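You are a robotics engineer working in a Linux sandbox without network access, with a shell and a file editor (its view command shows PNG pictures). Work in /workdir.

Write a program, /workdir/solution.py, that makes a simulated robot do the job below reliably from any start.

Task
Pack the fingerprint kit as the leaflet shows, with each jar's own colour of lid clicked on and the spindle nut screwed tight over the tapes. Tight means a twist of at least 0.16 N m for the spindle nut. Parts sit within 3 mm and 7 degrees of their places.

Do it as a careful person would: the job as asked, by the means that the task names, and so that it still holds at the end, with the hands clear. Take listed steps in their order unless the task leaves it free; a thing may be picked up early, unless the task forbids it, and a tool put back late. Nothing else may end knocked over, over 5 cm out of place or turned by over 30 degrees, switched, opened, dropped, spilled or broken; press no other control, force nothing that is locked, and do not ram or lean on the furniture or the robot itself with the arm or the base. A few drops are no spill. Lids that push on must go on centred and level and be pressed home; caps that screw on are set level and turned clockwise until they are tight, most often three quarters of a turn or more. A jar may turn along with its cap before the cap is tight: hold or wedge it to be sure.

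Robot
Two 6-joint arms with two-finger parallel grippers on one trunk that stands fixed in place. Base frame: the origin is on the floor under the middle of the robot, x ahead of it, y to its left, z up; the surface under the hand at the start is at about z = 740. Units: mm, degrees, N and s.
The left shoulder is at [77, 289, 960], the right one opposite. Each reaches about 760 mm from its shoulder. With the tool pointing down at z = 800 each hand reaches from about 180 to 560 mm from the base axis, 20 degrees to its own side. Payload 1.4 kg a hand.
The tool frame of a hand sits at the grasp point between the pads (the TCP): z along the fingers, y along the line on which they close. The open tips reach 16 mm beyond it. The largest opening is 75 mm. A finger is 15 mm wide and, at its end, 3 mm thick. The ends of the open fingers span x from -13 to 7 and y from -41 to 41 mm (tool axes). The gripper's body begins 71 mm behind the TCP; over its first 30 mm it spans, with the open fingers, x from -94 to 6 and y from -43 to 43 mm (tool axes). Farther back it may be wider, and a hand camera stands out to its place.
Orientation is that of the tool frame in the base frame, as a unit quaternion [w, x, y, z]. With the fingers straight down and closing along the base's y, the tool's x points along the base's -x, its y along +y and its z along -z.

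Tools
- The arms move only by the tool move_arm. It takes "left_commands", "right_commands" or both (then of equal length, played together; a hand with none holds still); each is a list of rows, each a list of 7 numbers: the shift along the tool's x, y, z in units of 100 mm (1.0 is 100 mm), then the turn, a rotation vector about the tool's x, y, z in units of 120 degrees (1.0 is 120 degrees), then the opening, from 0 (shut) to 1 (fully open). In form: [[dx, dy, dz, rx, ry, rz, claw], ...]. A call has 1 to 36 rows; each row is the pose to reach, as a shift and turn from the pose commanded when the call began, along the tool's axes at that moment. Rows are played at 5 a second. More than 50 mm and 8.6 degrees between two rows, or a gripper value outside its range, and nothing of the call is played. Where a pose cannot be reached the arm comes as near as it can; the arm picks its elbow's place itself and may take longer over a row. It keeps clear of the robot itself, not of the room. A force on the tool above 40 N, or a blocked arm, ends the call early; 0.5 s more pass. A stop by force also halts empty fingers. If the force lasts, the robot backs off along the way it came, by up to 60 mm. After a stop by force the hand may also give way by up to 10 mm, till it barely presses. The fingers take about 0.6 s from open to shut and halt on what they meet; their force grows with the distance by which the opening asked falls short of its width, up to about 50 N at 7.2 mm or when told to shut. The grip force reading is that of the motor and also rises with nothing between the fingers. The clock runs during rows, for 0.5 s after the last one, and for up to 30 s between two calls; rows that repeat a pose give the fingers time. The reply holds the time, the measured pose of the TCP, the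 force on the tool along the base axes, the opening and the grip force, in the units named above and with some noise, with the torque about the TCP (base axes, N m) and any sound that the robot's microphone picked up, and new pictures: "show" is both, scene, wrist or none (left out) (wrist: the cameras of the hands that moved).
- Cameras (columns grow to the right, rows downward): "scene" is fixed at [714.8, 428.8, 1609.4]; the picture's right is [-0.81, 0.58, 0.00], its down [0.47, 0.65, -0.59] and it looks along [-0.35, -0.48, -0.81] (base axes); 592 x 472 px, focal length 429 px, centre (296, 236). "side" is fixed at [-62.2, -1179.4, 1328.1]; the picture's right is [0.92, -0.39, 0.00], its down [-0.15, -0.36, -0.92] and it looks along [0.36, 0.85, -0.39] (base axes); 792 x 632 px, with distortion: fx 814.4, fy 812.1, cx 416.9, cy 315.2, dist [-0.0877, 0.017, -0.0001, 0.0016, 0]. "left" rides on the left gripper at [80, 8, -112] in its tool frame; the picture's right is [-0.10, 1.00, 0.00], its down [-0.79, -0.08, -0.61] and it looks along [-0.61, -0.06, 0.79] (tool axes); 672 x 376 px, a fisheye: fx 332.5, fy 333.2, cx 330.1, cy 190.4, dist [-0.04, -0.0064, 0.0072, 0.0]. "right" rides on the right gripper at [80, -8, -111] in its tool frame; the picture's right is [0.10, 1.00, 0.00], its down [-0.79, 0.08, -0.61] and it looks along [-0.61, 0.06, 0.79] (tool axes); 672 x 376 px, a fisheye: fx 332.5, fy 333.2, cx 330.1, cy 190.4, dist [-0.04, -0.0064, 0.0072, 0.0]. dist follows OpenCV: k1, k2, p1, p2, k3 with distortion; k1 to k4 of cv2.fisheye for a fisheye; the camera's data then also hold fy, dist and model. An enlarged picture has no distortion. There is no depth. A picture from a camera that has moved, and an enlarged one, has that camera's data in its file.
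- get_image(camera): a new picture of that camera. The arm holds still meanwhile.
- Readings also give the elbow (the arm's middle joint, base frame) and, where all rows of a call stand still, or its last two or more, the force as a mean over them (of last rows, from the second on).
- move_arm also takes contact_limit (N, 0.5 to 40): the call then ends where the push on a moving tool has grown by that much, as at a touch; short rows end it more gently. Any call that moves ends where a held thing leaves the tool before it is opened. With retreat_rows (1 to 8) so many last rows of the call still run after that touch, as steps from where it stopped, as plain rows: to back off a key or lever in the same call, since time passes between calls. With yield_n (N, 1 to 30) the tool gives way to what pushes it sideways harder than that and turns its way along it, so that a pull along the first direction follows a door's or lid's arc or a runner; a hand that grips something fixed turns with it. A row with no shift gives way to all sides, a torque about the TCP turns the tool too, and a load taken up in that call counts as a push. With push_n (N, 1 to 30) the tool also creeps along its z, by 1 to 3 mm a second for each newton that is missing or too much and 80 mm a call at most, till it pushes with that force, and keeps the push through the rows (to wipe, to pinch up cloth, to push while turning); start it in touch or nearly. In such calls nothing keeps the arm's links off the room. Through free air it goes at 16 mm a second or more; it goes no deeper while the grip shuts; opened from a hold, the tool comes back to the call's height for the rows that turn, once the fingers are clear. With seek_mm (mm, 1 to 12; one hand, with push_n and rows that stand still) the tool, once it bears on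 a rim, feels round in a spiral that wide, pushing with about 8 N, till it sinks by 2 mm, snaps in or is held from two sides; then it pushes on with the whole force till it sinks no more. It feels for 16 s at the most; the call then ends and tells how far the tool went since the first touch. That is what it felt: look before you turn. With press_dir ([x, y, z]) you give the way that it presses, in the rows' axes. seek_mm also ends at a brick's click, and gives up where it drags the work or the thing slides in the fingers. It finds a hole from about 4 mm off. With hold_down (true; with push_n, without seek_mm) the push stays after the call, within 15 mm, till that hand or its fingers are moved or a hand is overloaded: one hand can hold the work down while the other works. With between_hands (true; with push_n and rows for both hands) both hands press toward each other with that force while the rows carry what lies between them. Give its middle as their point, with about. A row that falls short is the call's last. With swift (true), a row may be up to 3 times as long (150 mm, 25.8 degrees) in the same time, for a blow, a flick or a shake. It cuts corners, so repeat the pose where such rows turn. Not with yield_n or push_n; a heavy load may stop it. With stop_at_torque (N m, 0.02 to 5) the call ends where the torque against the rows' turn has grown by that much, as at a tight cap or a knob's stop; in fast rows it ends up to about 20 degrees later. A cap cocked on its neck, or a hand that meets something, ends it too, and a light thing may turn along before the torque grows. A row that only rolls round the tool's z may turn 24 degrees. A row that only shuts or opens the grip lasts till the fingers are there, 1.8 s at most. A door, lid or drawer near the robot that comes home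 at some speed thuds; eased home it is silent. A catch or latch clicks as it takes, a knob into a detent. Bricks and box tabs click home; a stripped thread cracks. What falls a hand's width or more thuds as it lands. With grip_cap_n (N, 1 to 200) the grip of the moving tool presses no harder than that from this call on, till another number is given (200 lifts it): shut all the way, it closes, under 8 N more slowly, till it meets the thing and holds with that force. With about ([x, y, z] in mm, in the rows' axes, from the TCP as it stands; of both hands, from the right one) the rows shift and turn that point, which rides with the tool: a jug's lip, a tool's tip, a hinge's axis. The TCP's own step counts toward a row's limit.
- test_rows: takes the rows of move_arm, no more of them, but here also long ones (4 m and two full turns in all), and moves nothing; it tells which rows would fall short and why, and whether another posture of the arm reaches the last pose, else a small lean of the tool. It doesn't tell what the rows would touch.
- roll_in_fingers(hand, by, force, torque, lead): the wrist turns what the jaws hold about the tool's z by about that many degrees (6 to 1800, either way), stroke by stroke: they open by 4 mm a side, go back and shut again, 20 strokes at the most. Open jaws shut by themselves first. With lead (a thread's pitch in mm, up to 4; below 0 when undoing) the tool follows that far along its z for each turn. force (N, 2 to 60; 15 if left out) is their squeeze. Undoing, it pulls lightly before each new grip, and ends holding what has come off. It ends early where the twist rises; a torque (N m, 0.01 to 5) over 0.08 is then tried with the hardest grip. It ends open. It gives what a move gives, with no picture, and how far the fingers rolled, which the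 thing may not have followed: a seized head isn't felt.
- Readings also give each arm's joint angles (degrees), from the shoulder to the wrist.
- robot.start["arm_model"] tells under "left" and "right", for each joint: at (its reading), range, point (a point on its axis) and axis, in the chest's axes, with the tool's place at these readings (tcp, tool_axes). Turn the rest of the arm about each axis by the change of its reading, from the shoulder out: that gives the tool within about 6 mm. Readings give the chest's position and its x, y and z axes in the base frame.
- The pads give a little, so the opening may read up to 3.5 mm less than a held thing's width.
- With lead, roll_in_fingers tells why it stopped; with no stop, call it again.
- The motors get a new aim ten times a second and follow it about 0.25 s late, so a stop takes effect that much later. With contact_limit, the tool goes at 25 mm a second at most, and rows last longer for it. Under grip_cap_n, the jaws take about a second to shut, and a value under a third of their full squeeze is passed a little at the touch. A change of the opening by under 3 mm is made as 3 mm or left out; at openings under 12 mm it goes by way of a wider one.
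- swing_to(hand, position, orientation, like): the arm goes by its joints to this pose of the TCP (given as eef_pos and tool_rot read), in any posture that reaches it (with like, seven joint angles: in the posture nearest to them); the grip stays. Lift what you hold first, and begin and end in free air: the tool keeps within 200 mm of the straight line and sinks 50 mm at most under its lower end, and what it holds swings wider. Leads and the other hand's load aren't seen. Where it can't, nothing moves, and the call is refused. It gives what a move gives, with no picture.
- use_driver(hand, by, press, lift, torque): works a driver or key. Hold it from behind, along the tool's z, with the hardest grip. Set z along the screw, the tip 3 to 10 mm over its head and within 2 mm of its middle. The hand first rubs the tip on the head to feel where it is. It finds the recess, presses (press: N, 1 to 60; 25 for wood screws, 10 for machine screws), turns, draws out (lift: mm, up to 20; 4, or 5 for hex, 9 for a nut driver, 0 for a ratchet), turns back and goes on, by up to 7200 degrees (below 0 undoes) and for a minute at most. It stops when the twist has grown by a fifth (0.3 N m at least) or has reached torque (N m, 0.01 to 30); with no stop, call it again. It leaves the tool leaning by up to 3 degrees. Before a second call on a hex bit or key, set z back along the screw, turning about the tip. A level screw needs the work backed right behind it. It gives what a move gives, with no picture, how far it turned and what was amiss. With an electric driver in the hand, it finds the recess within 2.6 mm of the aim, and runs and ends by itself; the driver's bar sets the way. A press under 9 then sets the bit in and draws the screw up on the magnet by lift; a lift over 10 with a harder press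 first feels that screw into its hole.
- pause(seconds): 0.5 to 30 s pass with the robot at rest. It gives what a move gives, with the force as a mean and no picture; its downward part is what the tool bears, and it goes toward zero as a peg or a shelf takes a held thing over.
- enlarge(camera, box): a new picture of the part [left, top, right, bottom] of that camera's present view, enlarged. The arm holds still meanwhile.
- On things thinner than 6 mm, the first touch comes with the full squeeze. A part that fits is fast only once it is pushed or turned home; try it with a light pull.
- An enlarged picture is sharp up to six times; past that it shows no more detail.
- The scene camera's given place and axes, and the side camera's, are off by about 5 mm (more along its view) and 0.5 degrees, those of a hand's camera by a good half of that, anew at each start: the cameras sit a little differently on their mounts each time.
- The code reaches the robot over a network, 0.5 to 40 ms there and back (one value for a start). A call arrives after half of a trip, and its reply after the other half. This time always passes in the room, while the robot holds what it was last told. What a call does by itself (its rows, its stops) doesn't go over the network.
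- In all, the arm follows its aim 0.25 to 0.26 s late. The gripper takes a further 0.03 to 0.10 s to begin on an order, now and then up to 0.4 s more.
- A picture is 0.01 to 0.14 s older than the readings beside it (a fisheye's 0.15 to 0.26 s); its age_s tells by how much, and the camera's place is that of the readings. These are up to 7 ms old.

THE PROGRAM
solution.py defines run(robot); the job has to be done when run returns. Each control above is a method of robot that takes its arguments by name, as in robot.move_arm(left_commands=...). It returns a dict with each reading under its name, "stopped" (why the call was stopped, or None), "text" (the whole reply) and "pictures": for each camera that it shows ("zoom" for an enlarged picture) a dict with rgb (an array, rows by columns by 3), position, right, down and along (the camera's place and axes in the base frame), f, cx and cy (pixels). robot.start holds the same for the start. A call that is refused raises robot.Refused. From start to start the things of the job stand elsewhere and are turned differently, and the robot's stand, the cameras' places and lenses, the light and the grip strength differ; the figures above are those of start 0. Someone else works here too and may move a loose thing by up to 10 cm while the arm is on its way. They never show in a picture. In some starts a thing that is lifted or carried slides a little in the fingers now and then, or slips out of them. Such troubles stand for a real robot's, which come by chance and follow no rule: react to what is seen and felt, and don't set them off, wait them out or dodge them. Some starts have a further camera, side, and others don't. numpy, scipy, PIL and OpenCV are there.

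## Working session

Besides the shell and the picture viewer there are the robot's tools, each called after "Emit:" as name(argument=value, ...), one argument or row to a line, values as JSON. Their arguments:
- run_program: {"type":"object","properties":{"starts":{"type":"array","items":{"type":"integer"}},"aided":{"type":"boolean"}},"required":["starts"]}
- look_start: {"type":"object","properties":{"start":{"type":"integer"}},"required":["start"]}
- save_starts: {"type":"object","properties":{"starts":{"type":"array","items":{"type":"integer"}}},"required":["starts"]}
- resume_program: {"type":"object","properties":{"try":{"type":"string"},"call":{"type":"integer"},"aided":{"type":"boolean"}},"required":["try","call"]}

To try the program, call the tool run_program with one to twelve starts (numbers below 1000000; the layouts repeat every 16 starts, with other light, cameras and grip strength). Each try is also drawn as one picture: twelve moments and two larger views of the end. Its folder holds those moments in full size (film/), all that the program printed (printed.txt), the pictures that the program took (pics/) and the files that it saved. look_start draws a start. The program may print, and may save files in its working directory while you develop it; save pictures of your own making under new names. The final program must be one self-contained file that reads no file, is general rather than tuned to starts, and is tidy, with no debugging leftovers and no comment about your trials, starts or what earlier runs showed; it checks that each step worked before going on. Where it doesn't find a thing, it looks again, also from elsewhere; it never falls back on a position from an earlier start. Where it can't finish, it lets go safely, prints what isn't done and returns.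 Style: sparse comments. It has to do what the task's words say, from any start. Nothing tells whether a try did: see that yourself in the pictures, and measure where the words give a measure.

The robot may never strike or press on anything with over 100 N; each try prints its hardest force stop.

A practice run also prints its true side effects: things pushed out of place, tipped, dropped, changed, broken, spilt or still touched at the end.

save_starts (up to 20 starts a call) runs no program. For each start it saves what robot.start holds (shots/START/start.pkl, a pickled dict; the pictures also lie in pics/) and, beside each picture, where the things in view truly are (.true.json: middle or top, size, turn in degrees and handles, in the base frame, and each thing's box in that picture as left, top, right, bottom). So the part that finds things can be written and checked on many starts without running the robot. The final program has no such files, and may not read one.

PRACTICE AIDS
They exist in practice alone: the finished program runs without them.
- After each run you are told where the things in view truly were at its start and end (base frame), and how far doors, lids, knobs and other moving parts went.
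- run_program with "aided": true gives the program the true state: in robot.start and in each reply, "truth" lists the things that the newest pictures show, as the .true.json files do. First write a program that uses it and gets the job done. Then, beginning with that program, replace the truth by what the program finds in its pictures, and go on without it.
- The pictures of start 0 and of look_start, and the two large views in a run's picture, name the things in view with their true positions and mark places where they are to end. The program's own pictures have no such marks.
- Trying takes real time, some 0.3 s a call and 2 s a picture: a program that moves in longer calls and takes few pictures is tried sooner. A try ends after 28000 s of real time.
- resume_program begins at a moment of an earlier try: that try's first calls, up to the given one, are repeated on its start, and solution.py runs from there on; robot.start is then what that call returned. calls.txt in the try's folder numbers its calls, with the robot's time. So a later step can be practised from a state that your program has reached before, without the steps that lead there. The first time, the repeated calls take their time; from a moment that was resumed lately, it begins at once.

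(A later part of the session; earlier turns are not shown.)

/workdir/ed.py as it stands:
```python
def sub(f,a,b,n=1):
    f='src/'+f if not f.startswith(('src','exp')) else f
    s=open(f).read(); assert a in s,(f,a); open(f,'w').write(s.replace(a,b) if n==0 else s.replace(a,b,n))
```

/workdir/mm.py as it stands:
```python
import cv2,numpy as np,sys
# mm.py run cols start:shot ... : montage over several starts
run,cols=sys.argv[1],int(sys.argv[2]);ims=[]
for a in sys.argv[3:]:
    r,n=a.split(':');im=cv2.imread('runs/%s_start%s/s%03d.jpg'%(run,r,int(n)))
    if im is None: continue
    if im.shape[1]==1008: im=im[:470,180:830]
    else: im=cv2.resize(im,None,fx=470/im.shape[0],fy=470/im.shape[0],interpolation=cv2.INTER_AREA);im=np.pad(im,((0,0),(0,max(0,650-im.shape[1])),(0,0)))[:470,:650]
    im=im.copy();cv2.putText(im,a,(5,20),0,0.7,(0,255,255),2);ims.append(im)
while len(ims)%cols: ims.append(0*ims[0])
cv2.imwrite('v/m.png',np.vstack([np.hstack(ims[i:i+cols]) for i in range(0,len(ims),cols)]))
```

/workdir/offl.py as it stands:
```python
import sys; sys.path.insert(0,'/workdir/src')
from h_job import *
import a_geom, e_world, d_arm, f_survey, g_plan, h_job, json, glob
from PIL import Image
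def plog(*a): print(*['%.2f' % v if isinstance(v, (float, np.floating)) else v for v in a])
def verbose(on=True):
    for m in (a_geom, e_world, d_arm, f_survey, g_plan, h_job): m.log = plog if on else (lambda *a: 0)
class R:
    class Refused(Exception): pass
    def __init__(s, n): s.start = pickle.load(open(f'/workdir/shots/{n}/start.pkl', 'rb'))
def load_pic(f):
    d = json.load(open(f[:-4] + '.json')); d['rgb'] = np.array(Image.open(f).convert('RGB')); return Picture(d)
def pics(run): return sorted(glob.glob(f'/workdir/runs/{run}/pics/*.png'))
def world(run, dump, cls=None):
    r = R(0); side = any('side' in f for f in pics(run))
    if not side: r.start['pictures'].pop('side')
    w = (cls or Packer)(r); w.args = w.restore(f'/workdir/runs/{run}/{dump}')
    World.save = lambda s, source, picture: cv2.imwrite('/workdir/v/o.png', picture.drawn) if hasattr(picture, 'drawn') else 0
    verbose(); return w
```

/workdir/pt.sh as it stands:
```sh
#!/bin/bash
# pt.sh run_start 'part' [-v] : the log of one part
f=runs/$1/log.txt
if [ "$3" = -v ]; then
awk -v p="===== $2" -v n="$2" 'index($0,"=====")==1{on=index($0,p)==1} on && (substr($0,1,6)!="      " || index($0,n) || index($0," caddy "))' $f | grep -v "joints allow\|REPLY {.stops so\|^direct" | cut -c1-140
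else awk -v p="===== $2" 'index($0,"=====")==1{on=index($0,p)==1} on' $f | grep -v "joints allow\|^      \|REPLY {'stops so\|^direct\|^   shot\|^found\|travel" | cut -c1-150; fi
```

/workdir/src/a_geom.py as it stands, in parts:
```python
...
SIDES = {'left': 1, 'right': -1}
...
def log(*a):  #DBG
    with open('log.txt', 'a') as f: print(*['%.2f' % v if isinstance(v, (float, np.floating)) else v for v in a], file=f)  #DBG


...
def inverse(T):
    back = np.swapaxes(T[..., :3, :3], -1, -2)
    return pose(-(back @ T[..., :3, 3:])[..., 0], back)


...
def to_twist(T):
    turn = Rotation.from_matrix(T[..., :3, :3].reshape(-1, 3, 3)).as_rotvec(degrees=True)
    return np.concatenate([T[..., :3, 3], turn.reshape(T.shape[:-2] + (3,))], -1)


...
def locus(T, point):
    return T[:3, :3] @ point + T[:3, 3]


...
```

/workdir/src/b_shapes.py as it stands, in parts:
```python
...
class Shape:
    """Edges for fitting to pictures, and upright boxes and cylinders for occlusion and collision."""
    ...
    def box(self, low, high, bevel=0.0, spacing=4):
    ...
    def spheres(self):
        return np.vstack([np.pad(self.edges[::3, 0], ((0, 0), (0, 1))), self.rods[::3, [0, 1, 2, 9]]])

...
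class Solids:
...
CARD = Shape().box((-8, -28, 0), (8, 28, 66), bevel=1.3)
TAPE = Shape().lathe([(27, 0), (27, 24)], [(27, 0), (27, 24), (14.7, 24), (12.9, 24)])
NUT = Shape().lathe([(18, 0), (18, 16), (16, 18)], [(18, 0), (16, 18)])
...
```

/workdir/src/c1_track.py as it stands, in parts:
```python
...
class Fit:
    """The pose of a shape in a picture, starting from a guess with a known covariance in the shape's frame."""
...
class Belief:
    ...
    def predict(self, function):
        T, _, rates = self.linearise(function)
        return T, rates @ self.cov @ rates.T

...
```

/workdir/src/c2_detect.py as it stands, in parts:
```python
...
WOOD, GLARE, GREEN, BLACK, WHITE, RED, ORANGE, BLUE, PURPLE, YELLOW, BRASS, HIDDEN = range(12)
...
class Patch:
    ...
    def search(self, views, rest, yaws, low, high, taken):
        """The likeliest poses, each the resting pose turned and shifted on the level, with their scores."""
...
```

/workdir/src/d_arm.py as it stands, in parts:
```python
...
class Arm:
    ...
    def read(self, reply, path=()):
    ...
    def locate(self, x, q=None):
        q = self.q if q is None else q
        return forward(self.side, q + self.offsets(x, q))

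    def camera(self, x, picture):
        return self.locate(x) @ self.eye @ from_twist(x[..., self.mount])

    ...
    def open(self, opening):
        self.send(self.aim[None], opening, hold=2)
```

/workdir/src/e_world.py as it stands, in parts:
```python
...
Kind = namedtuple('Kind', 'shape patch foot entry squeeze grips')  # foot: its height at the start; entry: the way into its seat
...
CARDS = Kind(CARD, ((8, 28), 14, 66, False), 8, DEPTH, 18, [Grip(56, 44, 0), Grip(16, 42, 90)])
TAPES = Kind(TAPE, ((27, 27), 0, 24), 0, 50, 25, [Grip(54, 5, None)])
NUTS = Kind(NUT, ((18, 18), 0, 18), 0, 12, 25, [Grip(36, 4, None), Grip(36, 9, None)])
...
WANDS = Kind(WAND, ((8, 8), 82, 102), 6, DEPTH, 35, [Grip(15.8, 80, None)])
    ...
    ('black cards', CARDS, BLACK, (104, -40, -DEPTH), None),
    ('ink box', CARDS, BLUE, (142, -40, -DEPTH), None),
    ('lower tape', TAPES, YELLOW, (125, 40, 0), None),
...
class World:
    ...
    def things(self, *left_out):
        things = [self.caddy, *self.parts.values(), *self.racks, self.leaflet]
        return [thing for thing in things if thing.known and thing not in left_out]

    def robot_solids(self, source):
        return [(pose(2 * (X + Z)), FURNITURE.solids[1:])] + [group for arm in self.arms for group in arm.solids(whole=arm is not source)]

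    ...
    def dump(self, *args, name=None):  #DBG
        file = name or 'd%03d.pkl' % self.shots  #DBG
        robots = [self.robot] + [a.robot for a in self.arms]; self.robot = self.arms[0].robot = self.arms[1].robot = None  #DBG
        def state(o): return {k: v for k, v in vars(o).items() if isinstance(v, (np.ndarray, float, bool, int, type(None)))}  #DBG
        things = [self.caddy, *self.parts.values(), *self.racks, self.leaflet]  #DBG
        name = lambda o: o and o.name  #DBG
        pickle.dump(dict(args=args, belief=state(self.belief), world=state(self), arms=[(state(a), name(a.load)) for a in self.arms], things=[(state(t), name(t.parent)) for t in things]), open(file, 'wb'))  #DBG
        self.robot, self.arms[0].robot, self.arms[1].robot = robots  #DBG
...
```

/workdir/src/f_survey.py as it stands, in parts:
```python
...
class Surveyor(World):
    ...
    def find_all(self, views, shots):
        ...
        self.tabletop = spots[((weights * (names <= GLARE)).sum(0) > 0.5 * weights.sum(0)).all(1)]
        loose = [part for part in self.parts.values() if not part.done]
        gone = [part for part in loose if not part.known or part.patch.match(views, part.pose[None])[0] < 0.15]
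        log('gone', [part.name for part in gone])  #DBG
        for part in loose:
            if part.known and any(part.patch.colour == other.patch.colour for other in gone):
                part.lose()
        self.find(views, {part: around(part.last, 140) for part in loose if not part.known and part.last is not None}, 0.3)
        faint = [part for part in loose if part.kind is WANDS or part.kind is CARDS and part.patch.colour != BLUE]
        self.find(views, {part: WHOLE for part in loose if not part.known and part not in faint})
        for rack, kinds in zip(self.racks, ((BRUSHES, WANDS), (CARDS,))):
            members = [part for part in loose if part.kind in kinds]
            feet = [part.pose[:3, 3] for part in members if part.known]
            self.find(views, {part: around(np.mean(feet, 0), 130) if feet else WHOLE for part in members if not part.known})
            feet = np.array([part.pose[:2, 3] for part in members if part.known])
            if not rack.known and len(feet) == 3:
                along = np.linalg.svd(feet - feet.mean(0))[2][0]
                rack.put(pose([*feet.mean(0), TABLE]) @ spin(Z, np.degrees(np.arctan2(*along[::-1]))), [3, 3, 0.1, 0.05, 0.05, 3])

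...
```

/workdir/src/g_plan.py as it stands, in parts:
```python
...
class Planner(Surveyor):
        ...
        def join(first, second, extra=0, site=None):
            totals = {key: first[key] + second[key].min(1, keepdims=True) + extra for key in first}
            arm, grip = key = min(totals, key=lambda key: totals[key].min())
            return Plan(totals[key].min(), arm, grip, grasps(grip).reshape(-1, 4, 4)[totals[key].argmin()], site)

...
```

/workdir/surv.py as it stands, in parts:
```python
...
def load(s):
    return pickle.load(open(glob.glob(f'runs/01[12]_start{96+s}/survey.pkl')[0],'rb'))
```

View /workdir/v/m.png

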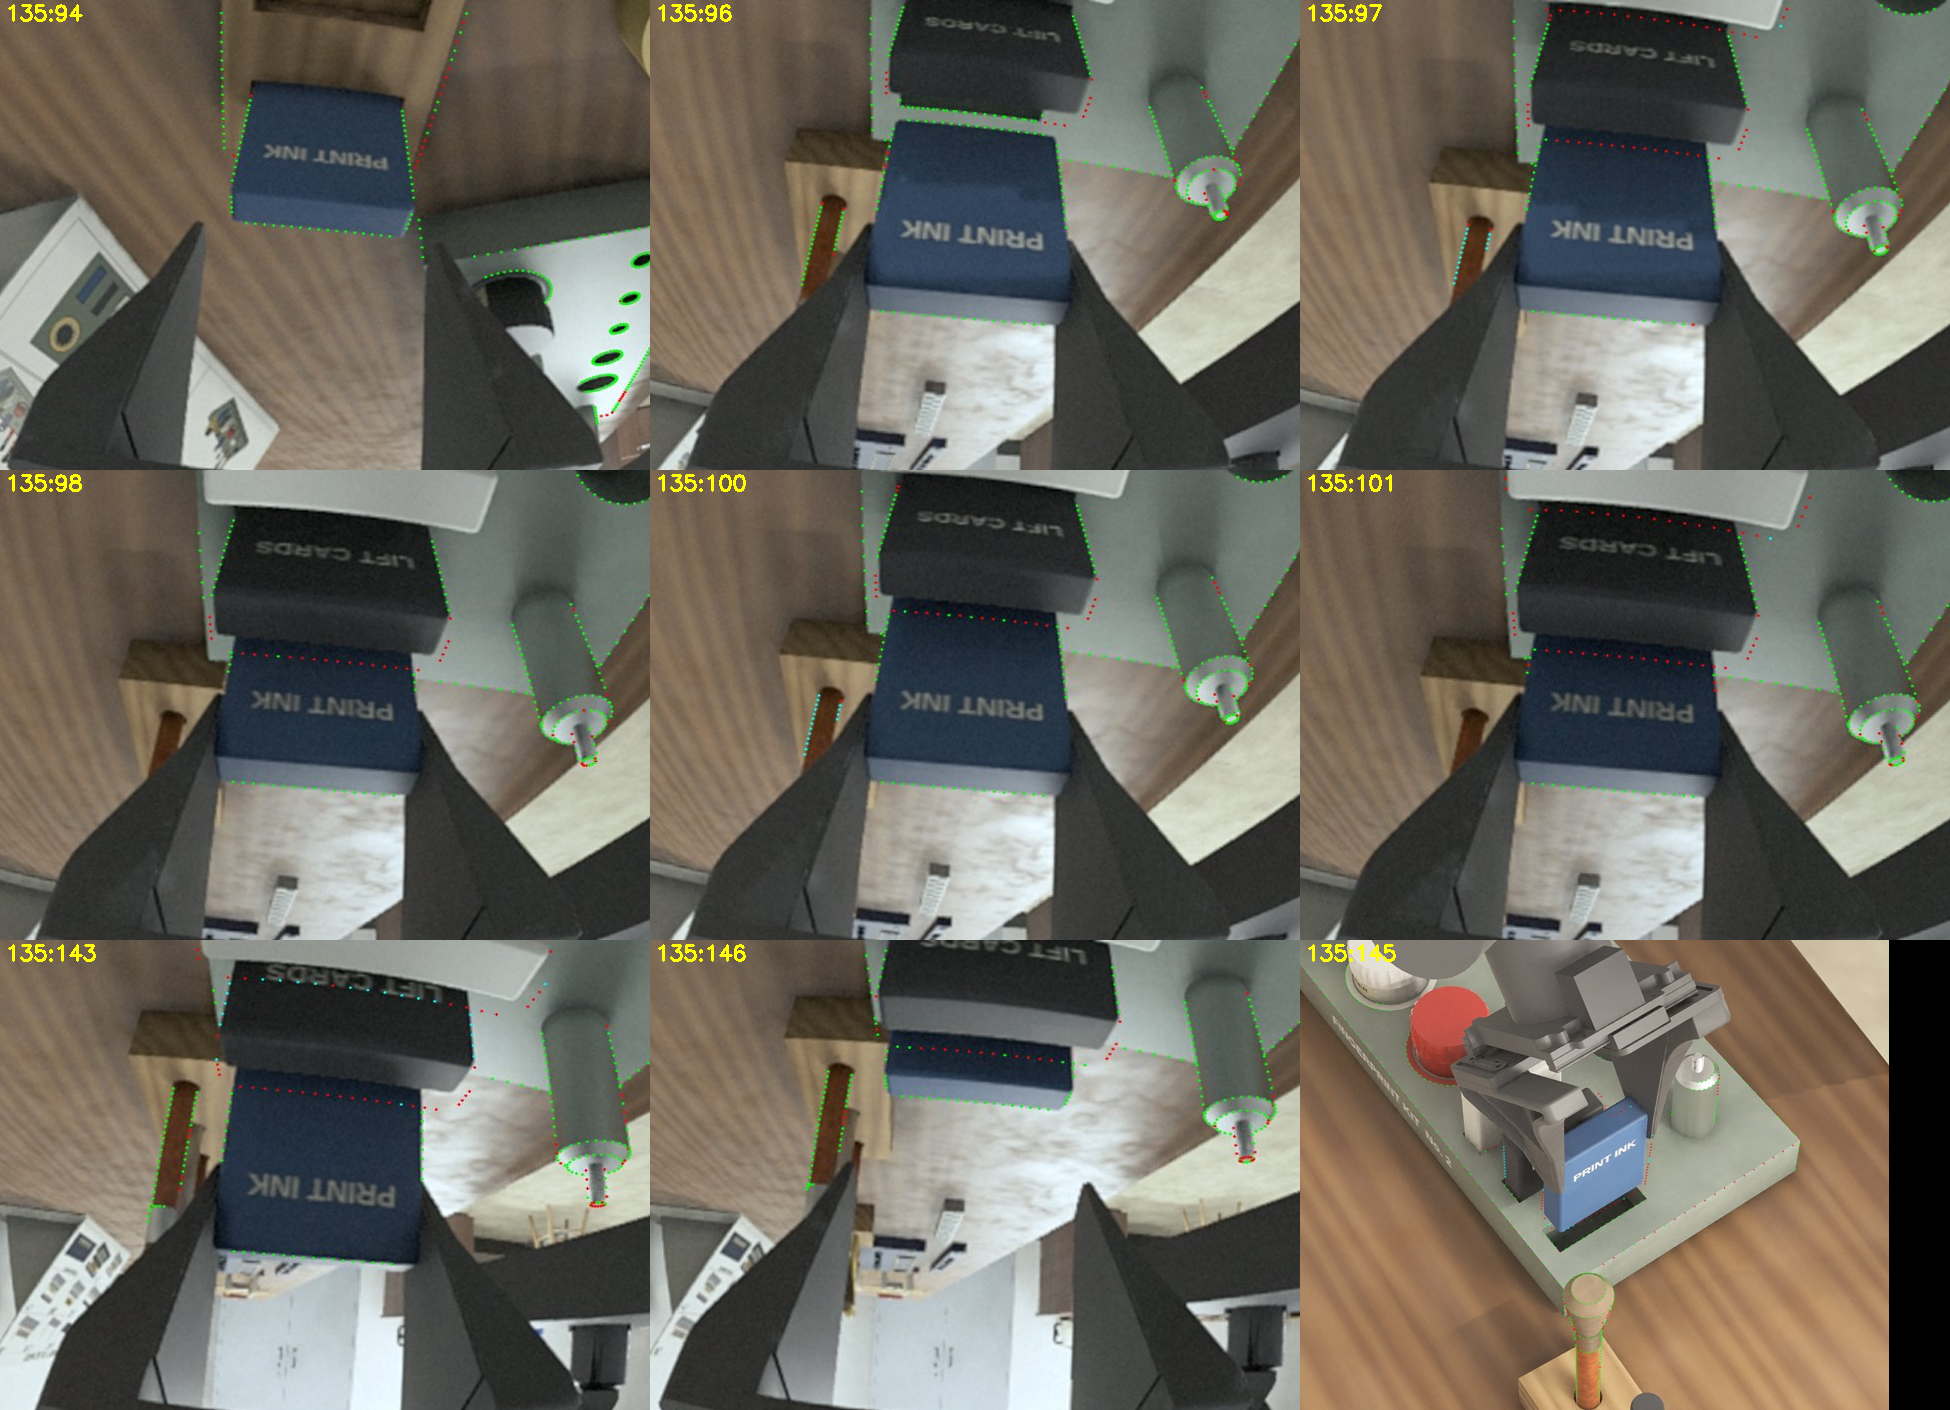

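```bash
cd /workdir && python3 - <<'E'
import json,glob
d=json.load(open(glob.glob('shots/0/pics/*scene*.true.json')[0]))
for t in (d if isinstance(d,list) else d['things']): print(t['name'],t.get('size'))
E
cat > t28.py <<'E'
import glob,re,sys
for f in sorted(glob.glob('runs/%s*/log.txt'%sys.argv[1])):
    L=open(f).read().split('\n');cur='';out=''
    for i,l in enumerate(L):
        if l.startswith('====='): cur=' '.join(l.split()[1:-1])
        if not re.search(sys.argv[2],cur): continue
        if l.startswith('plan'):
            m=re.search(r'(left|right) Grip\(width=([\d.]+).*pitch (-?\d+)',l);out='%s %s %s w%s p%s'%(f[5:17],cur,m[1][0],m[2],m[3])
        if l.startswith('  gripped'): out+=' g'+l.split()[1]
        if l.startswith('  in hand'): out+=' hand'+re.sub(' +',' ',re.search(r'\[.*?\]',l)[0])
        if l.startswith(('  align','  watched')): last=re.sub(' +',' ',re.search(r'\[.*?\]',l)[0])
        if l.startswith('  RIM'): out+=' RIM'+last
        if l.startswith('  seated'): print(out[:230],'seated',re.sub(' +',' ',re.search(r'\[.*?\]',l)[0]))
E
python3 t28.py '04[01]' 'cards|ink' | sort -k2,3 -s
```

```text
kit caddy [340.0, 160.0, 96.0]
powder jar [42.0, 42.0, 46.0]
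powder jar [42.0, 42.0, 46.0]
powder jar [42.0, 42.0, 46.0]
powder brush [24.0, 24.0, 134.0]
powder brush [24.0, 24.0, 134.0]
magnetic wand [16.0, 16.0, 102.0]
card pack [16.0, 56.0, 66.0]
card pack [16.0, 56.0, 66.0]
ink box [16.0, 56.0, 66.0]
ultraviolet torch [29.0, 29.0, 86.0]
brass loupe [38.0, 38.0, 44.0]
lifting tape roll [54.0, 54.0, 24.0]
lifting tape roll [54.0, 54.0, 24.0]
jar lid [44.0, 44.0, 15.0]
jar lid [44.0, 44.0, 15.0]
040_start120 black cards r w56 p-0 g55.50 hand[-0.25 -0.29 0.83 -0.34 0.14 0.16] seated [-0.07 0.48 -0.93]
040_start121 black cards r w56 p-5 g55.50 hand[-1.39 0.26 2.2 0.37 0.6 -0.3 ] RIM[ 1.75 -0.12 20.04] RIM[ 2.68 0.06 23.59] RIM[-10.7 0.17 19.65] RIM[ 2.02 -0.09 21.79] RIM[-17.27 2.24 23.69] RIM[ 2.54 -0.15 23. ] RIM[ 1.49 0.35 20 seated [0.54 1.2 2.97]
040_start122 black cards r w56 p15 g55.70 hand[ 1.28 -0.04 2.3 -0.05 -0.63 0.51] seated [-0.5 0.28 -1.34]
040_start123 black cards r w56 p30 g55.70 hand[-0.3 -0.06 2.14 -0.01 0.37 0.08] seated [ 0.27 0.08 -0.74]
040_start124 black cards r w56 p-0 g55.70 hand[-0.8 -0.82 5.84 -1. 0.59 -0.15] RIM[ 1.42 0.36 20.75] RIM[-1.13 0.73 23.22] RIM[ 0.95 0.52 19.57] RIM[ 1.07 -0.23 20.09] RIM[ 0.97 -0.39 20.74] RIM[ 3.81 -0.4 23.45] RIM[ 1.08 0.6 20. seated [ 2.11 0.67 -0.94]
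040_start125 black cards r w56 p15 g55.40 hand[-0.2 0.35 2.85 0.56 -1.02 -0.78] seated [-0.31 -0.05 -0.81]
040_start126 black cards r w56 p-0 g55.60 hand[ 0.27 0.68 4.47 0.85 -0.73 0.09] seated [ 1.06 0.12 -4.26]
040_start126 black cards r w56 p-0 g55.60 hand[ 0.88 0.07 0.65 0.04 -0.17 0.21] seated [-1.43 -0.6 -1.77]
040_start127 black cards r w56 p5 g55.60 hand[-0.2 0.8 -0.09 0.93 0.68 -0.21] seated [ 0.25 -0.57 -0.52]
041_start128 black cards r w56 p10 g55.40 hand[-0.88 -0.2 2.04 -0.21 -0.1 -0.36] RIM[-1.3 -2.18 20.82] seated [-0.4 0.01 4.12]
041_start129 black cards r w16 p30 g15.60 hand[-0.13 -1.67 2.04 -0.09 0.41 0.17] seated [ 0.73 -0.76 -0.69]
041_start130 black cards r w56 p-10 g55.90 hand[1.33 0.26 2.26 0.3 0.71 1.2 ] seated [-0.16 0.1 -0.95]
041_start131 black cards r w56 p-5 g55.90 hand[ 1.25 -1.52 0.45 -1.69 -1.38 0.66] seated [ 0.08 0.04 -0.23]
041_start132 black cards r w56 p35 g55.50 hand[-0.29 0.35 0.72 0.43 0.53 0.12] seated [-0. 0.63 -0.92]
041_start133 black cards l w16 p31 g15.60 hand[ 0.38 -0.79 -0.31 0.22 -0.6 0.02] seated [ 0.16 -0.77 -0.95]
041_start134 black cards r w56 p-0 g56.40 hand[-3.41 2.06 -4.08 2.56 5.42 -4.82] seated [0.21 0.54 0.35]
041_start135 black cards r w56 p5 g55.40 hand[-0.11 0.18 2.93 0.23 0.41 0.08] seated [-0.16 0.28 -0.87]
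040_start120 ink box r w56 p5 g54.90 hand[-0.04 -0.11 2.62 -0.02 -1.16 0.15] RIM[-1.34 1.4 19.41] seated [ 0.66 0.9 -0.72]
040_start121 ink box r w56 p-0 g54.70 hand[ 1.81 0.28 -2.72 -0.04 -0.14 -1.11] RIM[ 1.03 -1.55 18.75] RIM[ 1.37 -1.17 19.95] seated [-0.49 0.47 -1.13]
040_start122 ink box r w56 p10 g54.70 hand[ 0.97 0.27 -0.25 0.27 0.28 1.16] seated [ 1.35 0.69 -1.86]
040_start123 ink box r w56 p37 g54.70 hand[ 0.91 0.26 0.73 -0. 0.57 -0.17] RIM[ 2.06 0.75 20.77] RIM[-3.47 1.49 16.1 ] RIM[ 3.33 -1.82 18.25] RIM[ 4.14 0.66 15.64] RIM[ 1.99 0.94 19.35] RIM[ 0.92 0.77 19.47] RIM[ 4.87 0.3 19.52] seated [-1.78 0.43 -0.55]
040_start124 ink box r w56 p-5 g54.70 hand[-0.94 0.22 -1.23 0.3 -1.1 -0.21] seated [-0.48 1.07 -0.28]
040_start125 ink box r w56 p15 g54.60 hand[ 0.99 -0.13 1.19 -0.19 1.37 -0.02] seated [-1.06 0.63 -1.08]
040_start126 ink box r w56 p-5 g54.80 hand[-0.11 0.16 0.08 0.38 -0.52 -0.01] seated [-0.07 0.27 -0.12]
040_start127 ink box r w56 p-0 g54.80 hand[-1.54 0.36 -2.35 0.68 -0.46 0.1 ] seated [-0.67 -0.15 -0.36]
041_start128 ink box r w56 p20 g54.80 hand[ 1.7 0.68 0.67 0.6 -0.57 0.34] RIM[-1.36 -2.01 20.32] RIM[ 1.25 -0.21 20.16] seated [ 0.43 0.31 -0.69]
041_start129 ink box r w16 p30 g15.30 hand[ 0.05 1.09 -0.53 0.5 -0.07 0.26] seated [ 0.78 -0.42 -0.81]
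041_start130 ink box r w56 p-0 g54.70 hand[ 2.03 0.7 -1.26 0.54 0.22 -0.11] seated [ 0.34 0.11 -0.89]
041_start131 ink box r w56 p-0 g54.80 hand[ 1.23 0.15 -0.04 -0.18 0.19 -0.33] seated [-0.23 -1.49 -0.89]
041_start132 ink box r w56 p41 g54.60 hand[ 0.11 0.41 0.6 0.38 -1.29 -0.12] RIM[ 3.91 -1.14 20.56] RIM[ 2.24 1.13 20.21] seated [ 1.56 -1.23 -0.78]
041_start133 ink box l w16 p30 g15.40 hand[-0.05 -0.24 -1.15 0.61 0.05 0.15] seated [ 1.67 -3.8 -0.81]
041_start134 ink box r w56 p-5 g54.60 hand[ 2.85 0.08 1.43 -0. 0.14 0.13] seated [-1.77 0.54 -1.76]
041_start135 ink box r w56 p20 g54.90 hand[ 0.64 0.2 0.02 0.05 0.62 -0.59] RIM[-0.55 2.46 20.24] RIM[ 1.11 0.78 20.16] RIM[ 4.26 -1.67 19.29] RIM[ 3.02 2.31 20.15] RIM[ 3.16 1.14 20.07] RIM[ 0.24 0.66 20.41] RIM[-0.25 0.27 18.2 ]  seated [ 2.07 -0.2 -0.81]
040_start120 white cards r w56 p-5 g55.50 hand[-0.76 0.08 0.42 -0.03 0.12 0.84] seated [ 0.28 -1.54 -1.23]
040_start121 white cards r w56 p-10 g55.70 hand[-0.07 -0.17 3.34 -0.35 -0.37 -0.47] seated [-0.89 0.86 -1.62]
040_start122 white cards r w56 p20 g55.70 hand[-1.24 0.68 1.02 0.74 -0.12 -0.29] seated [-0.89 0.28 -2.12]
040_start123 white cards r w56 p25 g55.70 hand[-2.05 -0.24 0.72 -0.22 1.33 0.48] seated [ 1.09 1.17 -2.1 ]
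040_start124 white cards r w56 p-5 g55.70 hand[-0.56 0.05 4.42 -0.02 0.18 0.11] seated [-0.14 -0.05 -1.14]
040_start125 white cards r w56 p25 g55.60 hand[-0.52 1.32 0.18 1.19 -0.17 0.15] RIM[-5.28 -0.3 -0.08] RIM[-5.98 -0.22 0.25] RIM[-2.3 1.46 20.73] seated [-2.03 -0.77 -1.07]
040_start126 white cards r w56 p-5 g55.60 hand[-0.65 -0.11 2.09 0.21 -0.5 -0.24] seated [ 0.15 0.05 -0.68]
040_start127 white cards r w56 p-5 g55.60 hand[-2.11 0.2 0.89 0.36 0.14 0.16] seated [-1.12 0.89 -0.81]
041_start128 white cards r w56 p-0 g55.70 hand[ 1.6 -0.32 3.09 0.08 -0.45 0.28] seated [ 0.22 -0.36 -1.57]
041_start129 white cards r w16 p30 g15.60 hand[ 0.1 -2.16 1.46 -0.51 -0.06 -0.2 ] RIM[ 0.73 -4.62 18.14] seated [ 0.39 -0.99 -0.76]
041_start130 white cards r w56 p-0 g55.50 hand[0.69 0.68 2.48 0.67 0.37 0.18] seated [-0.19 0.32 -0.59]
041_start131 white cards r w56 p-0 g55.50 hand[-0.1 -0.25 2.47 -0.41 0.08 -0.04] seated [ 0.47 -1.07 -0.7 ]
041_start132 white cards r w56 p25 g55.50 hand[-0.59 -0.15 2.69 -0.25 -0.09 0.14] seated [ 0.23 -0.02 -1.5 ]
041_start133 white cards l w16 p35 g15.60 hand[-0.11 -0.47 1.16 0.32 0.1 0.03] RIM[ 0.73 -2.01 18.52] RIM[ 0.27 -1.08 17.8 ] RIM[ 0.62 -15.04 8.7 ] RIM[ 1.18 -12.66 12.31] seated [ 0.73 -0.2 0.38]
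041_start134 white cards r w56 p-5 g55.50 hand[ 1.15 -0.4 0.92 -0.68 -0.4 -0.33] seated [-0.39 0.52 -0.89]
041_start135 white cards r w56 p-0 g55.70 hand[ 1.99 0.22 1.64 0.04 -0.7 -0.33] RIM[-2.33 -0.75 20.57] seated [-2.66 0.96 -0.69]
```

```bash
cd /workdir; cat slips.py | head -30; ls runs/041_start135/pics | head -3;  ls runs/041_start135/pics | wc -l; ls runs/041_start135/h*.pkl | wc -l
```

```text
import sys,re,glob,numpy as np
# in-hand fits before any contact that moved much
num=lambda s:[float(x) for x in re.findall(r'-?\d+\.?\d*',s)]
for d in sorted(glob.glob('runs/%s_start*'%sys.argv[1])):
    held=False;fits=[]
    for l in open(d+'/log.txt'):
        if l.startswith('====='): part=' '.join(l.split()[1:-1]);held=False
        if l.startswith('  gripped'): held=True;k=0
        if l.startswith(('  entered','  stroke','strokes','FAILURE')): held=False
        if held and l.startswith('      ') and part in l and l.split()[0] in('left','right'): fits.append(l)
        if l.startswith('   shot') and fits:
            k+=1;v=[num(f.split('share')[1]) for f in fits]
            if (v[0][3]>4 or v[0][0]<0.6) : print(d[-3:],'%-12s'%part,k,l.split()[1],' | '.join('%.2f s%.1f %s'%(x[0],x[3],np.round(x[4:],0).astype(int)) for x in v))
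            fits=[]
000_left.json
000_left.png
000_right.json
438
128
```

```bash
cd /workdir && cat > inhand.py <<'E'
from offl import *
# collects the in-hand looks: (run, dump, picture file, part, index of the look since the grasp)
def collect(pattern):
    out=[]
    for d in sorted(glob.glob('runs/'+pattern)):
        run=d[5:];P={}
        for f in pics(run):
            j=json.load(open(f[:-4]+'.json'));P[f]=np.array(j['position'])
        files=list(P);pos=np.array(list(P.values()));last=None;k=0
        for h in sorted(glob.glob(d+'/h*.pkl')):
            D=pickle.load(open(h,'rb'));src,name,nominal=D['args']
            if src not in SIDES: continue
            k=k+1 if name==last else 0;last=name
            out.append((run,os.path.basename(h),files[norm(pos-nominal[:3,3],axis=1).argmin()],name,k))
    return out
if __name__=='__main__':
    L=collect('04[01]_*');pickle.dump(L,open('v/inhand.pkl','wb'));print(len(L))
E
python3 inhand.py; cat > t29.py <<'E'
from offl import *
import collections
L=pickle.load(open('v/inhand.pkl','rb'));out=collections.defaultdict(list)
for run,h,f,name,k in L:
    if k: continue
    w=world(run,h);verbose(False);arm=next(a for a in w.arms if a.name==w.args[0]);part=w.parts[name];pic=load_pic(f)
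    T,S=w.belief.predict(lambda x: inverse(arm.camera(x,pic))@part.locate(x))
    mid=part.shape.spheres[:,2].max()/2*Z
    v=mid-inverse(T)[:3,3];V=np.r_[v,0,0,0]
    to_camera=inverse(arm.camera(w.belief.mean,pic))
    groups=w.robot_solids(arm)+[(o.pose,o.shape.cores) for o in w.things(part)]
    fit=Fit(pic,part.shape,T,S+0.03**2*np.outer(V,V),Solids([(to_camera@T_,r) for T_,r in groups]))
    if fit.count>15 and fit.share>0.5:
        s=locus(inverse(T)@fit.pose,mid)-mid
        out[name].append((100*s@v/(v@v),norm(s-v*(s@v)/(v@v)),fit.share))
for n,r in out.items():
    r=np.array(r);print('%-12s'%n,'median %.1f%%'%np.median(r[:,0]),'across %.1f'%np.median(r[:,1]),'share %.2f'%np.median(r[:,2]),np.sort(r[:,0]).round(1))
E
python3 t29.py
```

```text
1342
black jar    median 0.2% across 0.3 share 0.62 [-0.4 -0.3 -0.2 -0.1 -0.   0.1  0.2  0.2  0.3  0.5  0.5  0.8  0.9  1. ]
white jar    median 0.5% across 0.5 share 0.69 [-0.2 -0.1 -0.   0.4  0.4  0.5  0.5  0.5  0.5  0.5  0.6  0.6  0.8  1.   1.   1.7]
red jar      median 0.1% across 0.4 share 0.66 [-0.4 -0.3 -0.3 -0.2 -0.1 -0.  -0.   0.1  0.2  0.3  0.3  0.3  0.4  0.4  0.5  0.7]
black lid    median -0.4% across 0.4 share 0.91 [-3.1 -0.8 -0.7 -0.6 -0.5 -0.5 -0.4 -0.4 -0.3 -0.3 -0.  -0.   0.   0.2  0.4]
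white lid    median -0.1% across 0.2 share 0.95 [-0.8 -0.3 -0.3 -0.3 -0.2 -0.2 -0.2 -0.1 -0.1 -0.   0.1  0.2  0.2  0.5  0.6  0.8]
red lid      median 0.1% across 0.6 share 0.96 [-0.7 -0.4 -0.2 -0.2 -0.1 -0.1 -0.   0.   0.1  0.1  0.3  0.4  1.   1.2  1.4  1.4]
white cards  median -0.0% across 0.5 share 0.96 [-0.9 -0.9 -0.8 -0.7 -0.6 -0.5 -0.2 -0.2  0.2  0.2  0.2  0.3  0.3  0.5  0.6  1. ]
black cards  median -0.2% across 0.6 share 0.98 [-1.6 -1.  -0.9 -0.8 -0.6 -0.6 -0.5 -0.3 -0.2 -0.   0.1  0.1  0.1  0.4  0.7  1.8]
ink box      median 1.2% across 0.8 share 0.99 [0.4 0.5 0.8 0.8 1.  1.  1.1 1.1 1.4 1.4 1.5 1.6 1.6 1.7 1.8 1.9]
lower tape   median -0.1% across 0.7 share 0.88 [-0.7 -0.6 -0.5 -0.4 -0.4 -0.2 -0.2 -0.1 -0.1  0.   0.1  0.2  0.3  0.3  0.5  0.8]
upper tape   median -0.1% across 0.3 share 0.90 [-1.1 -0.8 -0.7 -0.4 -0.2 -0.2 -0.2 -0.2 -0.1 -0.1 -0.  -0.   0.   0.1  0.1  0.3]
spindle nut  median -0.1% across 0.3 share 0.84 [-1.8 -0.8 -0.7 -0.7 -0.4 -0.3 -0.2 -0.1 -0.  -0.   0.   0.2  0.2  0.3]
torch        median -0.1% across 0.5 share 0.95 [-0.6 -0.5 -0.3 -0.3 -0.2 -0.2 -0.2 -0.1 -0.1  0.   0.   0.   0.   0.3  0.3  0.3]
loupe        median 0.1% across 0.3 share 0.88 [-0.4 -0.4 -0.3 -0.3 -0.2 -0.1 -0.   0.1  0.2  0.2  0.4  0.4  0.7  0.8  0.8]
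outer brush  median -0.2% across 0.8 share 0.79 [-0.8 -0.6 -0.5 -0.5 -0.4 -0.4 -0.4 -0.3 -0.2 -0.  -0.   0.1  0.2  0.2  0.5  1.7]
inner brush  median -0.2% across 0.5 share 0.77 [-0.9 -0.6 -0.5 -0.4 -0.4 -0.4 -0.4 -0.2 -0.1  0.   0.   0.1  0.1  0.1  0.4  0.5]
wand         median -0.0% across 0.6 share 0.80 [-3.5 -0.3 -0.3 -0.3 -0.2 -0.1 -0.1 -0.   0.   0.1  0.1  0.1  0.2  0.4  0.7]
```

```bash
cd /workdir && cat > t30.py <<'E'
from offl import *
L=pickle.load(open('v/inhand.pkl','rb'))
for run,h,f,name,k in L:
    if k or name not in('ink box','black cards','white cards'): continue
    w=world(run,h);verbose(False);arm=next(a for a in w.arms if a.name==w.args[0]);part=w.parts[name];pic=load_pic(f)
    T,S=w.belief.predict(lambda x: inverse(arm.camera(x,pic))@part.locate(x))
    mid=33*Z;v=mid-inverse(T)[:3,3];V=np.r_[v,0,0,0]
    to_camera=inverse(arm.camera(w.belief.mean,pic))
    groups=w.robot_solids(arm)+[(o.pose,o.shape.cores) for o in w.things(part)]
    out=''
    for half,top,bevel in ((28,66,1.3),(27.6,66,1.3),(28,66,2.5),(27.6,65.2,1.3)):
        fit=Fit(pic,Shape().box((-8,-half,0),(8,half,top),bevel=bevel),T,S+0.03**2*np.outer(V,V),Solids([(to_camera@T_,r) for T_,r in groups]))
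        s=locus(inverse(T)@fit.pose,mid)-mid
        d=to_twist(inverse(T)@fit.pose);sg=np.sign(v[0])
        out+=' | %5.1f %.2f foot x %5.1f z %5.1f lean %5.1f'%(100*s@v/(v@v),fit.share,d[0]*sg,d[2],d[4]*sg)
    if name=='ink box' or run<'040_start126': print(run[-3:],'%-11s'%name,arm.width,out)
E
python3 t30.py | sort -k2,2 -s
```

```text
120 black cards 55.5  |   0.1 1.00 foot x   0.9 z   0.1 lean  -0.3 |  -1.2 0.98 foot x   0.1 z   1.9 lean  -1.1 |  -1.0 1.00 foot x  -0.3 z   1.7 lean   0.1 |  -1.4 1.00 foot x  -0.1 z   2.4 lean  -0.6
121 black cards 55.5  |  -0.6 1.00 foot x  -1.1 z   0.7 lean   0.4 |  -1.7 0.96 foot x  -1.6 z   2.2 lean  -0.1 |  -2.0 1.00 foot x  -2.1 z   2.6 lean   0.7 |  -2.0 0.98 foot x  -1.8 z   2.6 lean   0.3
122 black cards 55.7  |  -0.0 0.98 foot x   1.2 z   0.9 lean  -0.4 |  -1.3 0.98 foot x   0.3 z   2.3 lean  -1.5 |  -1.0 0.96 foot x  -0.1 z   2.0 lean   0.2 |  -1.6 0.98 foot x  -0.1 z   2.8 lean  -0.7
123 black cards 55.7  |   0.4 0.97 foot x   0.9 z  -0.2 lean  -0.7 |  -0.8 0.94 foot x   0.1 z   0.6 lean  -2.0 |  -0.4 0.95 foot x  -0.6 z   0.4 lean   0.2 |  -1.1 0.95 foot x  -0.6 z   1.3 lean  -1.0
124 black cards 55.7  |  -0.8 1.00 foot x   1.1 z   1.7 lean  -1.1 |  -2.2 0.98 foot x   0.3 z   3.5 lean  -1.8 |  -1.9 1.00 foot x  -0.1 z   3.3 lean  -0.7 |  -2.4 0.98 foot x   0.1 z   3.9 lean  -1.3
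125 black cards 55.4  |   0.1 0.93 foot x  -0.3 z  -0.0 lean   1.1 |  -1.0 0.95 foot x  -1.0 z   1.1 lean   0.0 |  -1.4 1.00 foot x   0.2 z   2.2 lean  -1.9 |  -2.0 0.98 foot x   0.3 z   3.0 lean  -2.9
120 ink box     54.9  |   0.5 1.00 foot x   1.6 z   0.5 lean   1.1 |  -0.8 1.00 foot x   0.7 z   2.2 lean   0.2 |  -0.5 1.00 foot x   0.3 z   1.8 lean   1.7 |  -1.0 1.00 foot x   0.4 z   2.7 lean   0.8
121 ink box     54.7  |   1.6 0.97 foot x   1.4 z  -2.0 lean   0.4 |   0.4 0.97 foot x   0.8 z  -0.3 lean  -0.3 |   0.4 0.96 foot x   0.3 z  -0.2 lean   0.8 |   0.1 0.97 foot x   0.5 z   0.2 lean   0.1
122 ink box     54.7  |   1.1 1.00 foot x   1.6 z  -0.6 lean   0.6 |  -0.3 1.00 foot x   0.7 z   1.0 lean  -0.4 |  -0.0 1.00 foot x   0.2 z   0.7 lean   1.2 |  -0.5 1.00 foot x   0.4 z   1.4 lean   0.3
123 ink box     54.7  |   1.6 0.97 foot x   1.7 z  -0.4 lean   1.4 |   0.6 0.98 foot x   1.3 z   0.1 lean  -0.3 |   0.8 0.97 foot x   0.2 z   0.1 lean   2.0 |   0.2 0.95 foot x   0.2 z   0.8 lean   1.1
124 ink box     54.7  |   2.0 1.00 foot x   1.3 z  -2.4 lean   1.4 |   0.6 1.00 foot x   0.7 z  -0.6 lean   0.7 |   0.7 1.00 foot x   0.3 z  -0.6 lean   1.7 |   0.4 1.00 foot x   0.5 z  -0.1 lean   1.1
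125 ink box     54.6  |   1.7 0.98 foot x   1.6 z  -1.2 lean   1.4 |   0.3 1.00 foot x   0.8 z   0.2 lean   0.2 |   0.8 0.96 foot x   0.3 z  -0.2 lean   2.1 |   0.1 0.98 foot x   0.4 z   0.7 lean   1.1
126 ink box     54.8  |   0.8 1.00 foot x   0.8 z  -0.9 lean   0.3 |  -0.5 1.00 foot x   0.2 z   0.9 lean  -0.3 |  -0.5 1.00 foot x  -0.2 z   0.9 lean   0.6 |  -0.7 1.00 foot x   0.1 z   1.3 lean   0.1
127 ink box     54.8  |   1.5 1.00 foot x   1.4 z  -1.8 lean   0.6 |   0.2 1.00 foot x   0.7 z   0.0 lean  -0.1 |   0.3 1.00 foot x   0.3 z  -0.1 lean   1.0 |  -0.0 1.00 foot x   0.5 z   0.5 lean   0.4
128 ink box     54.8  |   1.4 0.98 foot x   2.6 z  -0.6 lean  -0.4 |   0.1 0.98 foot x   1.7 z   0.7 lean  -1.7 |   0.5 0.98 foot x   1.2 z   0.4 lean   0.3 |  -0.2 0.98 foot x   1.2 z   1.2 lean  -0.7
129 ink box     15.3  |   0.4 0.87 foot x   0.0 z  -0.4 lean  -0.1 |  -0.1 0.91 foot x   0.0 z  -0.1 lean  -0.1 |  -0.7 0.86 foot x   0.0 z   0.5 lean  -0.0 |  -1.0 0.91 foot x  -0.0 z   1.0 lean  -0.1
130 ink box     54.7  |   1.8 0.96 foot x   1.4 z  -2.2 lean   0.5 |   0.4 0.97 foot x   0.7 z  -0.4 lean  -0.3 |   0.6 0.96 foot x   0.3 z  -0.5 lean   0.8 |   0.2 0.96 foot x   0.5 z  -0.0 lean   0.2
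131 ink box     54.8  |   1.5 1.00 foot x   1.6 z  -1.5 lean   0.4 |   0.0 1.00 foot x   0.8 z   0.4 lean  -0.4 |   0.3 1.00 foot x   0.5 z   0.0 lean   0.9 |  -0.2 1.00 foot x   0.6 z   0.8 lean   0.2
132 ink box     54.6  |   0.9 0.85 foot x   0.5 z  -0.0 lean   1.5 |   0.2 0.98 foot x   0.5 z   0.1 lean  -0.1 |  -0.0 0.83 foot x  -0.9 z   0.3 lean   1.7 |  -0.4 0.90 foot x  -1.0 z   1.0 lean   1.4
133 ink box     54.5  |   1.0 1.00 foot x   1.2 z  -0.9 lean   0.7 |  -0.3 1.00 foot x   0.6 z   0.8 lean   0.1 |  -0.4 1.00 foot x   0.1 z   1.0 lean   1.0 |  -0.5 1.00 foot x   0.4 z   1.2 lean   0.5
134 ink box     54.6  |   1.1 0.98 foot x   1.8 z  -0.9 lean   0.4 |  -0.4 0.96 foot x   1.1 z   1.1 lean  -0.4 |  -0.2 1.00 foot x   0.7 z   1.0 lean   0.7 |  -0.5 0.98 foot x   1.0 z   1.4 lean   0.1
135 ink box     54.9  |   1.0 1.00 foot x   0.9 z  -0.8 lean   0.9 |  -0.3 1.00 foot x   0.0 z   0.4 lean  -0.5 |   0.2 0.98 foot x  -0.6 z   0.1 lean   1.7 |  -0.5 1.00 foot x  -0.5 z   0.9 lean   0.6
120 white cards 55.5  |   0.5 1.00 foot x   0.7 z  -0.6 lean  -0.1 |  -0.7 1.00 foot x   0.1 z   1.2 lean  -0.7 |  -0.7 1.00 foot x  -0.3 z   1.2 lean   0.2 |  -1.0 1.00 foot x  -0.1 z   1.7 lean  -0.3
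121 white cards 55.7  |  -0.2 0.97 foot x   1.3 z   0.8 lean  -0.3 |  -1.2 0.97 foot x   0.9 z   2.1 lean  -0.7 |  -1.8 0.97 foot x   0.4 z   3.1 lean  -0.2 |  -1.6 0.97 foot x   0.7 z   2.8 lean  -0.4
122 white cards 55.7  |  -0.5 0.92 foot x  -0.7 z   0.5 lean   0.1 |  -1.6 0.89 foot x  -1.4 z   1.6 lean  -0.9 |  -1.5 0.93 foot x  -2.1 z   1.5 lean   0.8 |  -2.0 0.91 foot x  -2.0 z   2.2 lean  -0.1
123 white cards 55.7  |   0.9 0.98 foot x   2.2 z  -0.5 lean  -1.3 |  -0.1 1.00 foot x  -0.3 z   0.1 lean   0.2 |   0.1 1.00 foot x   0.8 z   0.4 lean  -0.6 |  -0.4 1.00 foot x  -0.3 z   0.8 lean   0.3
124 white cards 55.7  |  -0.9 0.98 foot x   0.5 z   1.8 lean  -0.4 |  -2.1 0.97 foot x  -0.1 z   3.4 lean  -1.0 |  -2.3 1.00 foot x  -0.5 z   3.7 lean  -0.2 |  -2.4 0.98 foot x  -0.3 z   4.0 lean  -0.6
125 white cards 55.6  |   0.3 0.87 foot x   0.4 z  -0.6 lean  -0.5 |  -0.8 0.87 foot x  -1.3 z   0.1 lean  -0.3 |  -0.5 0.84 foot x  -0.5 z   0.3 lean  -0.7 |  -1.1 0.87 foot x  -1.3 z   0.9 lean  -0.4
```

```bash
cd /workdir && python3 - <<'E'
from ed import sub
sub('b_shapes.py',"TAPE = Shape()","INK = Shape().box((-8, -27.6, 0), (8, 27.6, 66), bevel=1.3)\nTAPE = Shape()")
sub('e_world.py',"TAPES = Kind(","INKS = CARDS._replace(shape=INK)\nTAPES = Kind(")
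sub('e_world.py',"('ink box', CARDS,","('ink box', INKS,")
sub('f_survey.py',"if part.kind is WANDS or part.kind is CARDS and part.patch.colour != BLUE]","if part.kind in (WANDS, CARDS)]")
sub('f_survey.py',"(CARDS,))","(CARDS, INKS))")
E
./pt.sh 041_start130 'white cards' -v | grep -v " caddy ok" | cut -c1-150 | head -24; ./pt.sh 041_start130 'black lid' -v | grep -v " caddy ok" | cut -c1-150 | head -22; grep -n "found white cards\|found black cards\|found ink\|gone" runs/041_start130/log.txt
```

```text
===== white cards 106.45
plan white cards 9.73 right Grip(width=16, tips=42, heading=90) pitch 10.00 heading -53.00 site None q [-15.85  52.55  65.51  47.71  95.72  
  travel right [ 534.32 -419.37  859.35] via 850.72 440.00 room 1.16
      right white cards NO share 0.29 n 21 of 55 sur 2.73 [-2.64 -3.09  0.77 -0.22 -1.96  3.22]
    DOUBT white cards right share 0.29 0.61 merit -6.82 -0.58 [-2.94 22.97 -0.68  0.31  0.16 -9.41]
   shot 136 t 571.60
  colour 0.24 share 0.61 55
    lower [-1.95 -0.7  -0.31] dq [ 1.33 -5.19 14.76 -7.81  1.09 10.74] err [ 0.13  0.    0.12 -0.36  0.02  0.31]
      right white cards NO share 0.40 n 24 of 61 sur 2.78 [ 0.85  0.23  0.08 -0.01 -0.02  0.47]
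    DOUBT white cards right share 0.40 0.60 merit 0.15 9.32 [ 2.45  1.64  0.02  0.06 -0.02 -3.02]
   shot 137 t 574.20
  colour 0.34 share 0.60 61
    lower [ 0.92 -0.91  1.5 ] dq [ 0.3   2.12  3.8  -5.94  0.    3.28] err [-0.02 -0.14  0.33 -0.19 -0.05  0.11]
  off [-1.45  0.38 -1.28 -0.29  0.08 -0.08]
  gripped 0.00
FAILURE white cards the fingers did not close on it
  travel right [ 212.09 -388.89 1035.25] via 865.36 800.00 room 2.20
   shot 138 t 588.40
   shot 139 t 588.40
   shot 140 t 588.40
   shot 141 t 588.40
   shot 142 t 588.40
   shot 143 t 588.40
   shot 144 t 588.40
===== black lid 56.58
plan black lid 13.93 left Grip(width=44.8, tips=2.5, heading=None) pitch 35.00 heading -24.00 site None q [23.91 66.56 55.66 19.19 89.48 -1.
  travel right [ 211.52 -389.15 1036.28] via 840.25 800.00 room 1.52
  travel left [621.72  53.82 801.03] via 876.03 800.00 room 1.26
      left black lid ok share 0.92 n 66 of 72 sur 1.15 [ 0.05 -0.14  0.13 -0.01 -0.05 -0.02]
   shot 54 t 242.10
    lower [-1.38 -1.    0.87] dq [-0.14  1.75  1.87 -4.04  0.    0.  ] err [-0.05 -0.13  0.67 -0.99  0.   -0.01]
      left black lid ok share 0.97 n 70 of 72 sur 1.37 [-0.11  0.21  0.15  0.03  0.    0.01]
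   shot 55 t 244.00
    lower [-1.51 -0.1   0.32] dq [-0.14  1.98  1.81 -4.13  0.    0.  ] err [ 0.14  0.12 -0.   -0.44  0.02  0.17]
    lower [-0.99  1.18  1.42] dq [ 0.05  0.55  0.56 -1.36  0.    0.  ] err [-0.04 -0.12  0.41 -0.74 -0.06 -0.05]
    lower [-1.19  1.1   0.22] dq [ 0.07  0.58  0.38 -1.19  0.    0.  ] err [-0.07 -0.26  0.54 -0.73 -0.05 -0.02]
    lower [-3.95  2.02 -1.65] dq [ 0.03  0.17  0.93 -1.51  0.    0.  ] err [ 0.07 -0.04 -0.15 -0.8   0.01 -0.01]
FAILURE black lid the hand does not get to its place
  travel left [ 208.53  396.39 1041.94] via 871.26 800.00 room 1.01
   shot 56 t 267.90
   shot 57 t 267.90
   shot 58 t 267.90
   shot 59 t 267.90
   shot 60 t 267.90
   shot 61 t 267.90
   shot 62 t 267.90
103:gone ['black jar', 'white jar', 'red jar', 'black lid', 'white lid', 'red lid', 'white cards', 'black cards', 'ink box', 'lower tape', 'upper tape', 'spindle nut', 'torch', 'loupe', 'outer brush', 'inner brush', 'wand']
110:found ink box 0.85 [ 546.33 -370.83] 84.50 next [0. 0.]
119:found white cards 0.67 [ 546.33 -418.5 ] 92.50 next [0.]
120:found black cards 0.76 [ 548.5  -468.33] 91.00 next [0.]
601:gone []
1010:gone ['white lid']
1012:found white cards 0.52 [ 535.77 -421.29] 37.00 next [0.]
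1432:gone ['white cards']
1433:found white cards 0.63 [ 553.2 -420.4] 73.50 next [0.  0.3]
```

```bash
cd /workdir && sed -n 1005,1045p runs/041_start130/log.txt | grep -i "card\|gone\|found\|shot" | cut -c1-140; python3 mm.py 041 3 130:136 130:137 130:168 130:169 130:55 130:35
```

```text
      right card rack NO share 0.28 n 22 of 78 sur 0.80 [-0.02 -0.06 -0.08 -0.    0.01 -0.  ]
   shot 117 t 483.00
gone ['white lid']
found white lid 0.84 [318.   297.73] 0.00 next [0.]
found white cards 0.52 [ 535.77 -421.29] 37.00 next [0.]
      scene white cards NO share 0.38 n 14 of 54 sur 5.73 [12.07 12.08  0.07  0.32  0.74  2.61]
      scene black cards ok share 0.87 n 46 of 53 sur 0.48 [ 0.03  0.01 -0.01  0.01 -0.03 -0.01]
      scene card rack NO share 0.57 n 99 of 175 sur 0.30 [-0.   -0.01 -0.03 -0.   -0.    0.  ]
   shot 118 t 486.30
      side white cards NO share 0.56 n 30 of 54 sur 3.08 [-0.5   3.47 -0.1  -0.02 -2.39 -4.61]
      side black cards ok share 0.87 n 46 of 53 sur 0.19 [-0. -0.  0.  0.  0. -0.]
```

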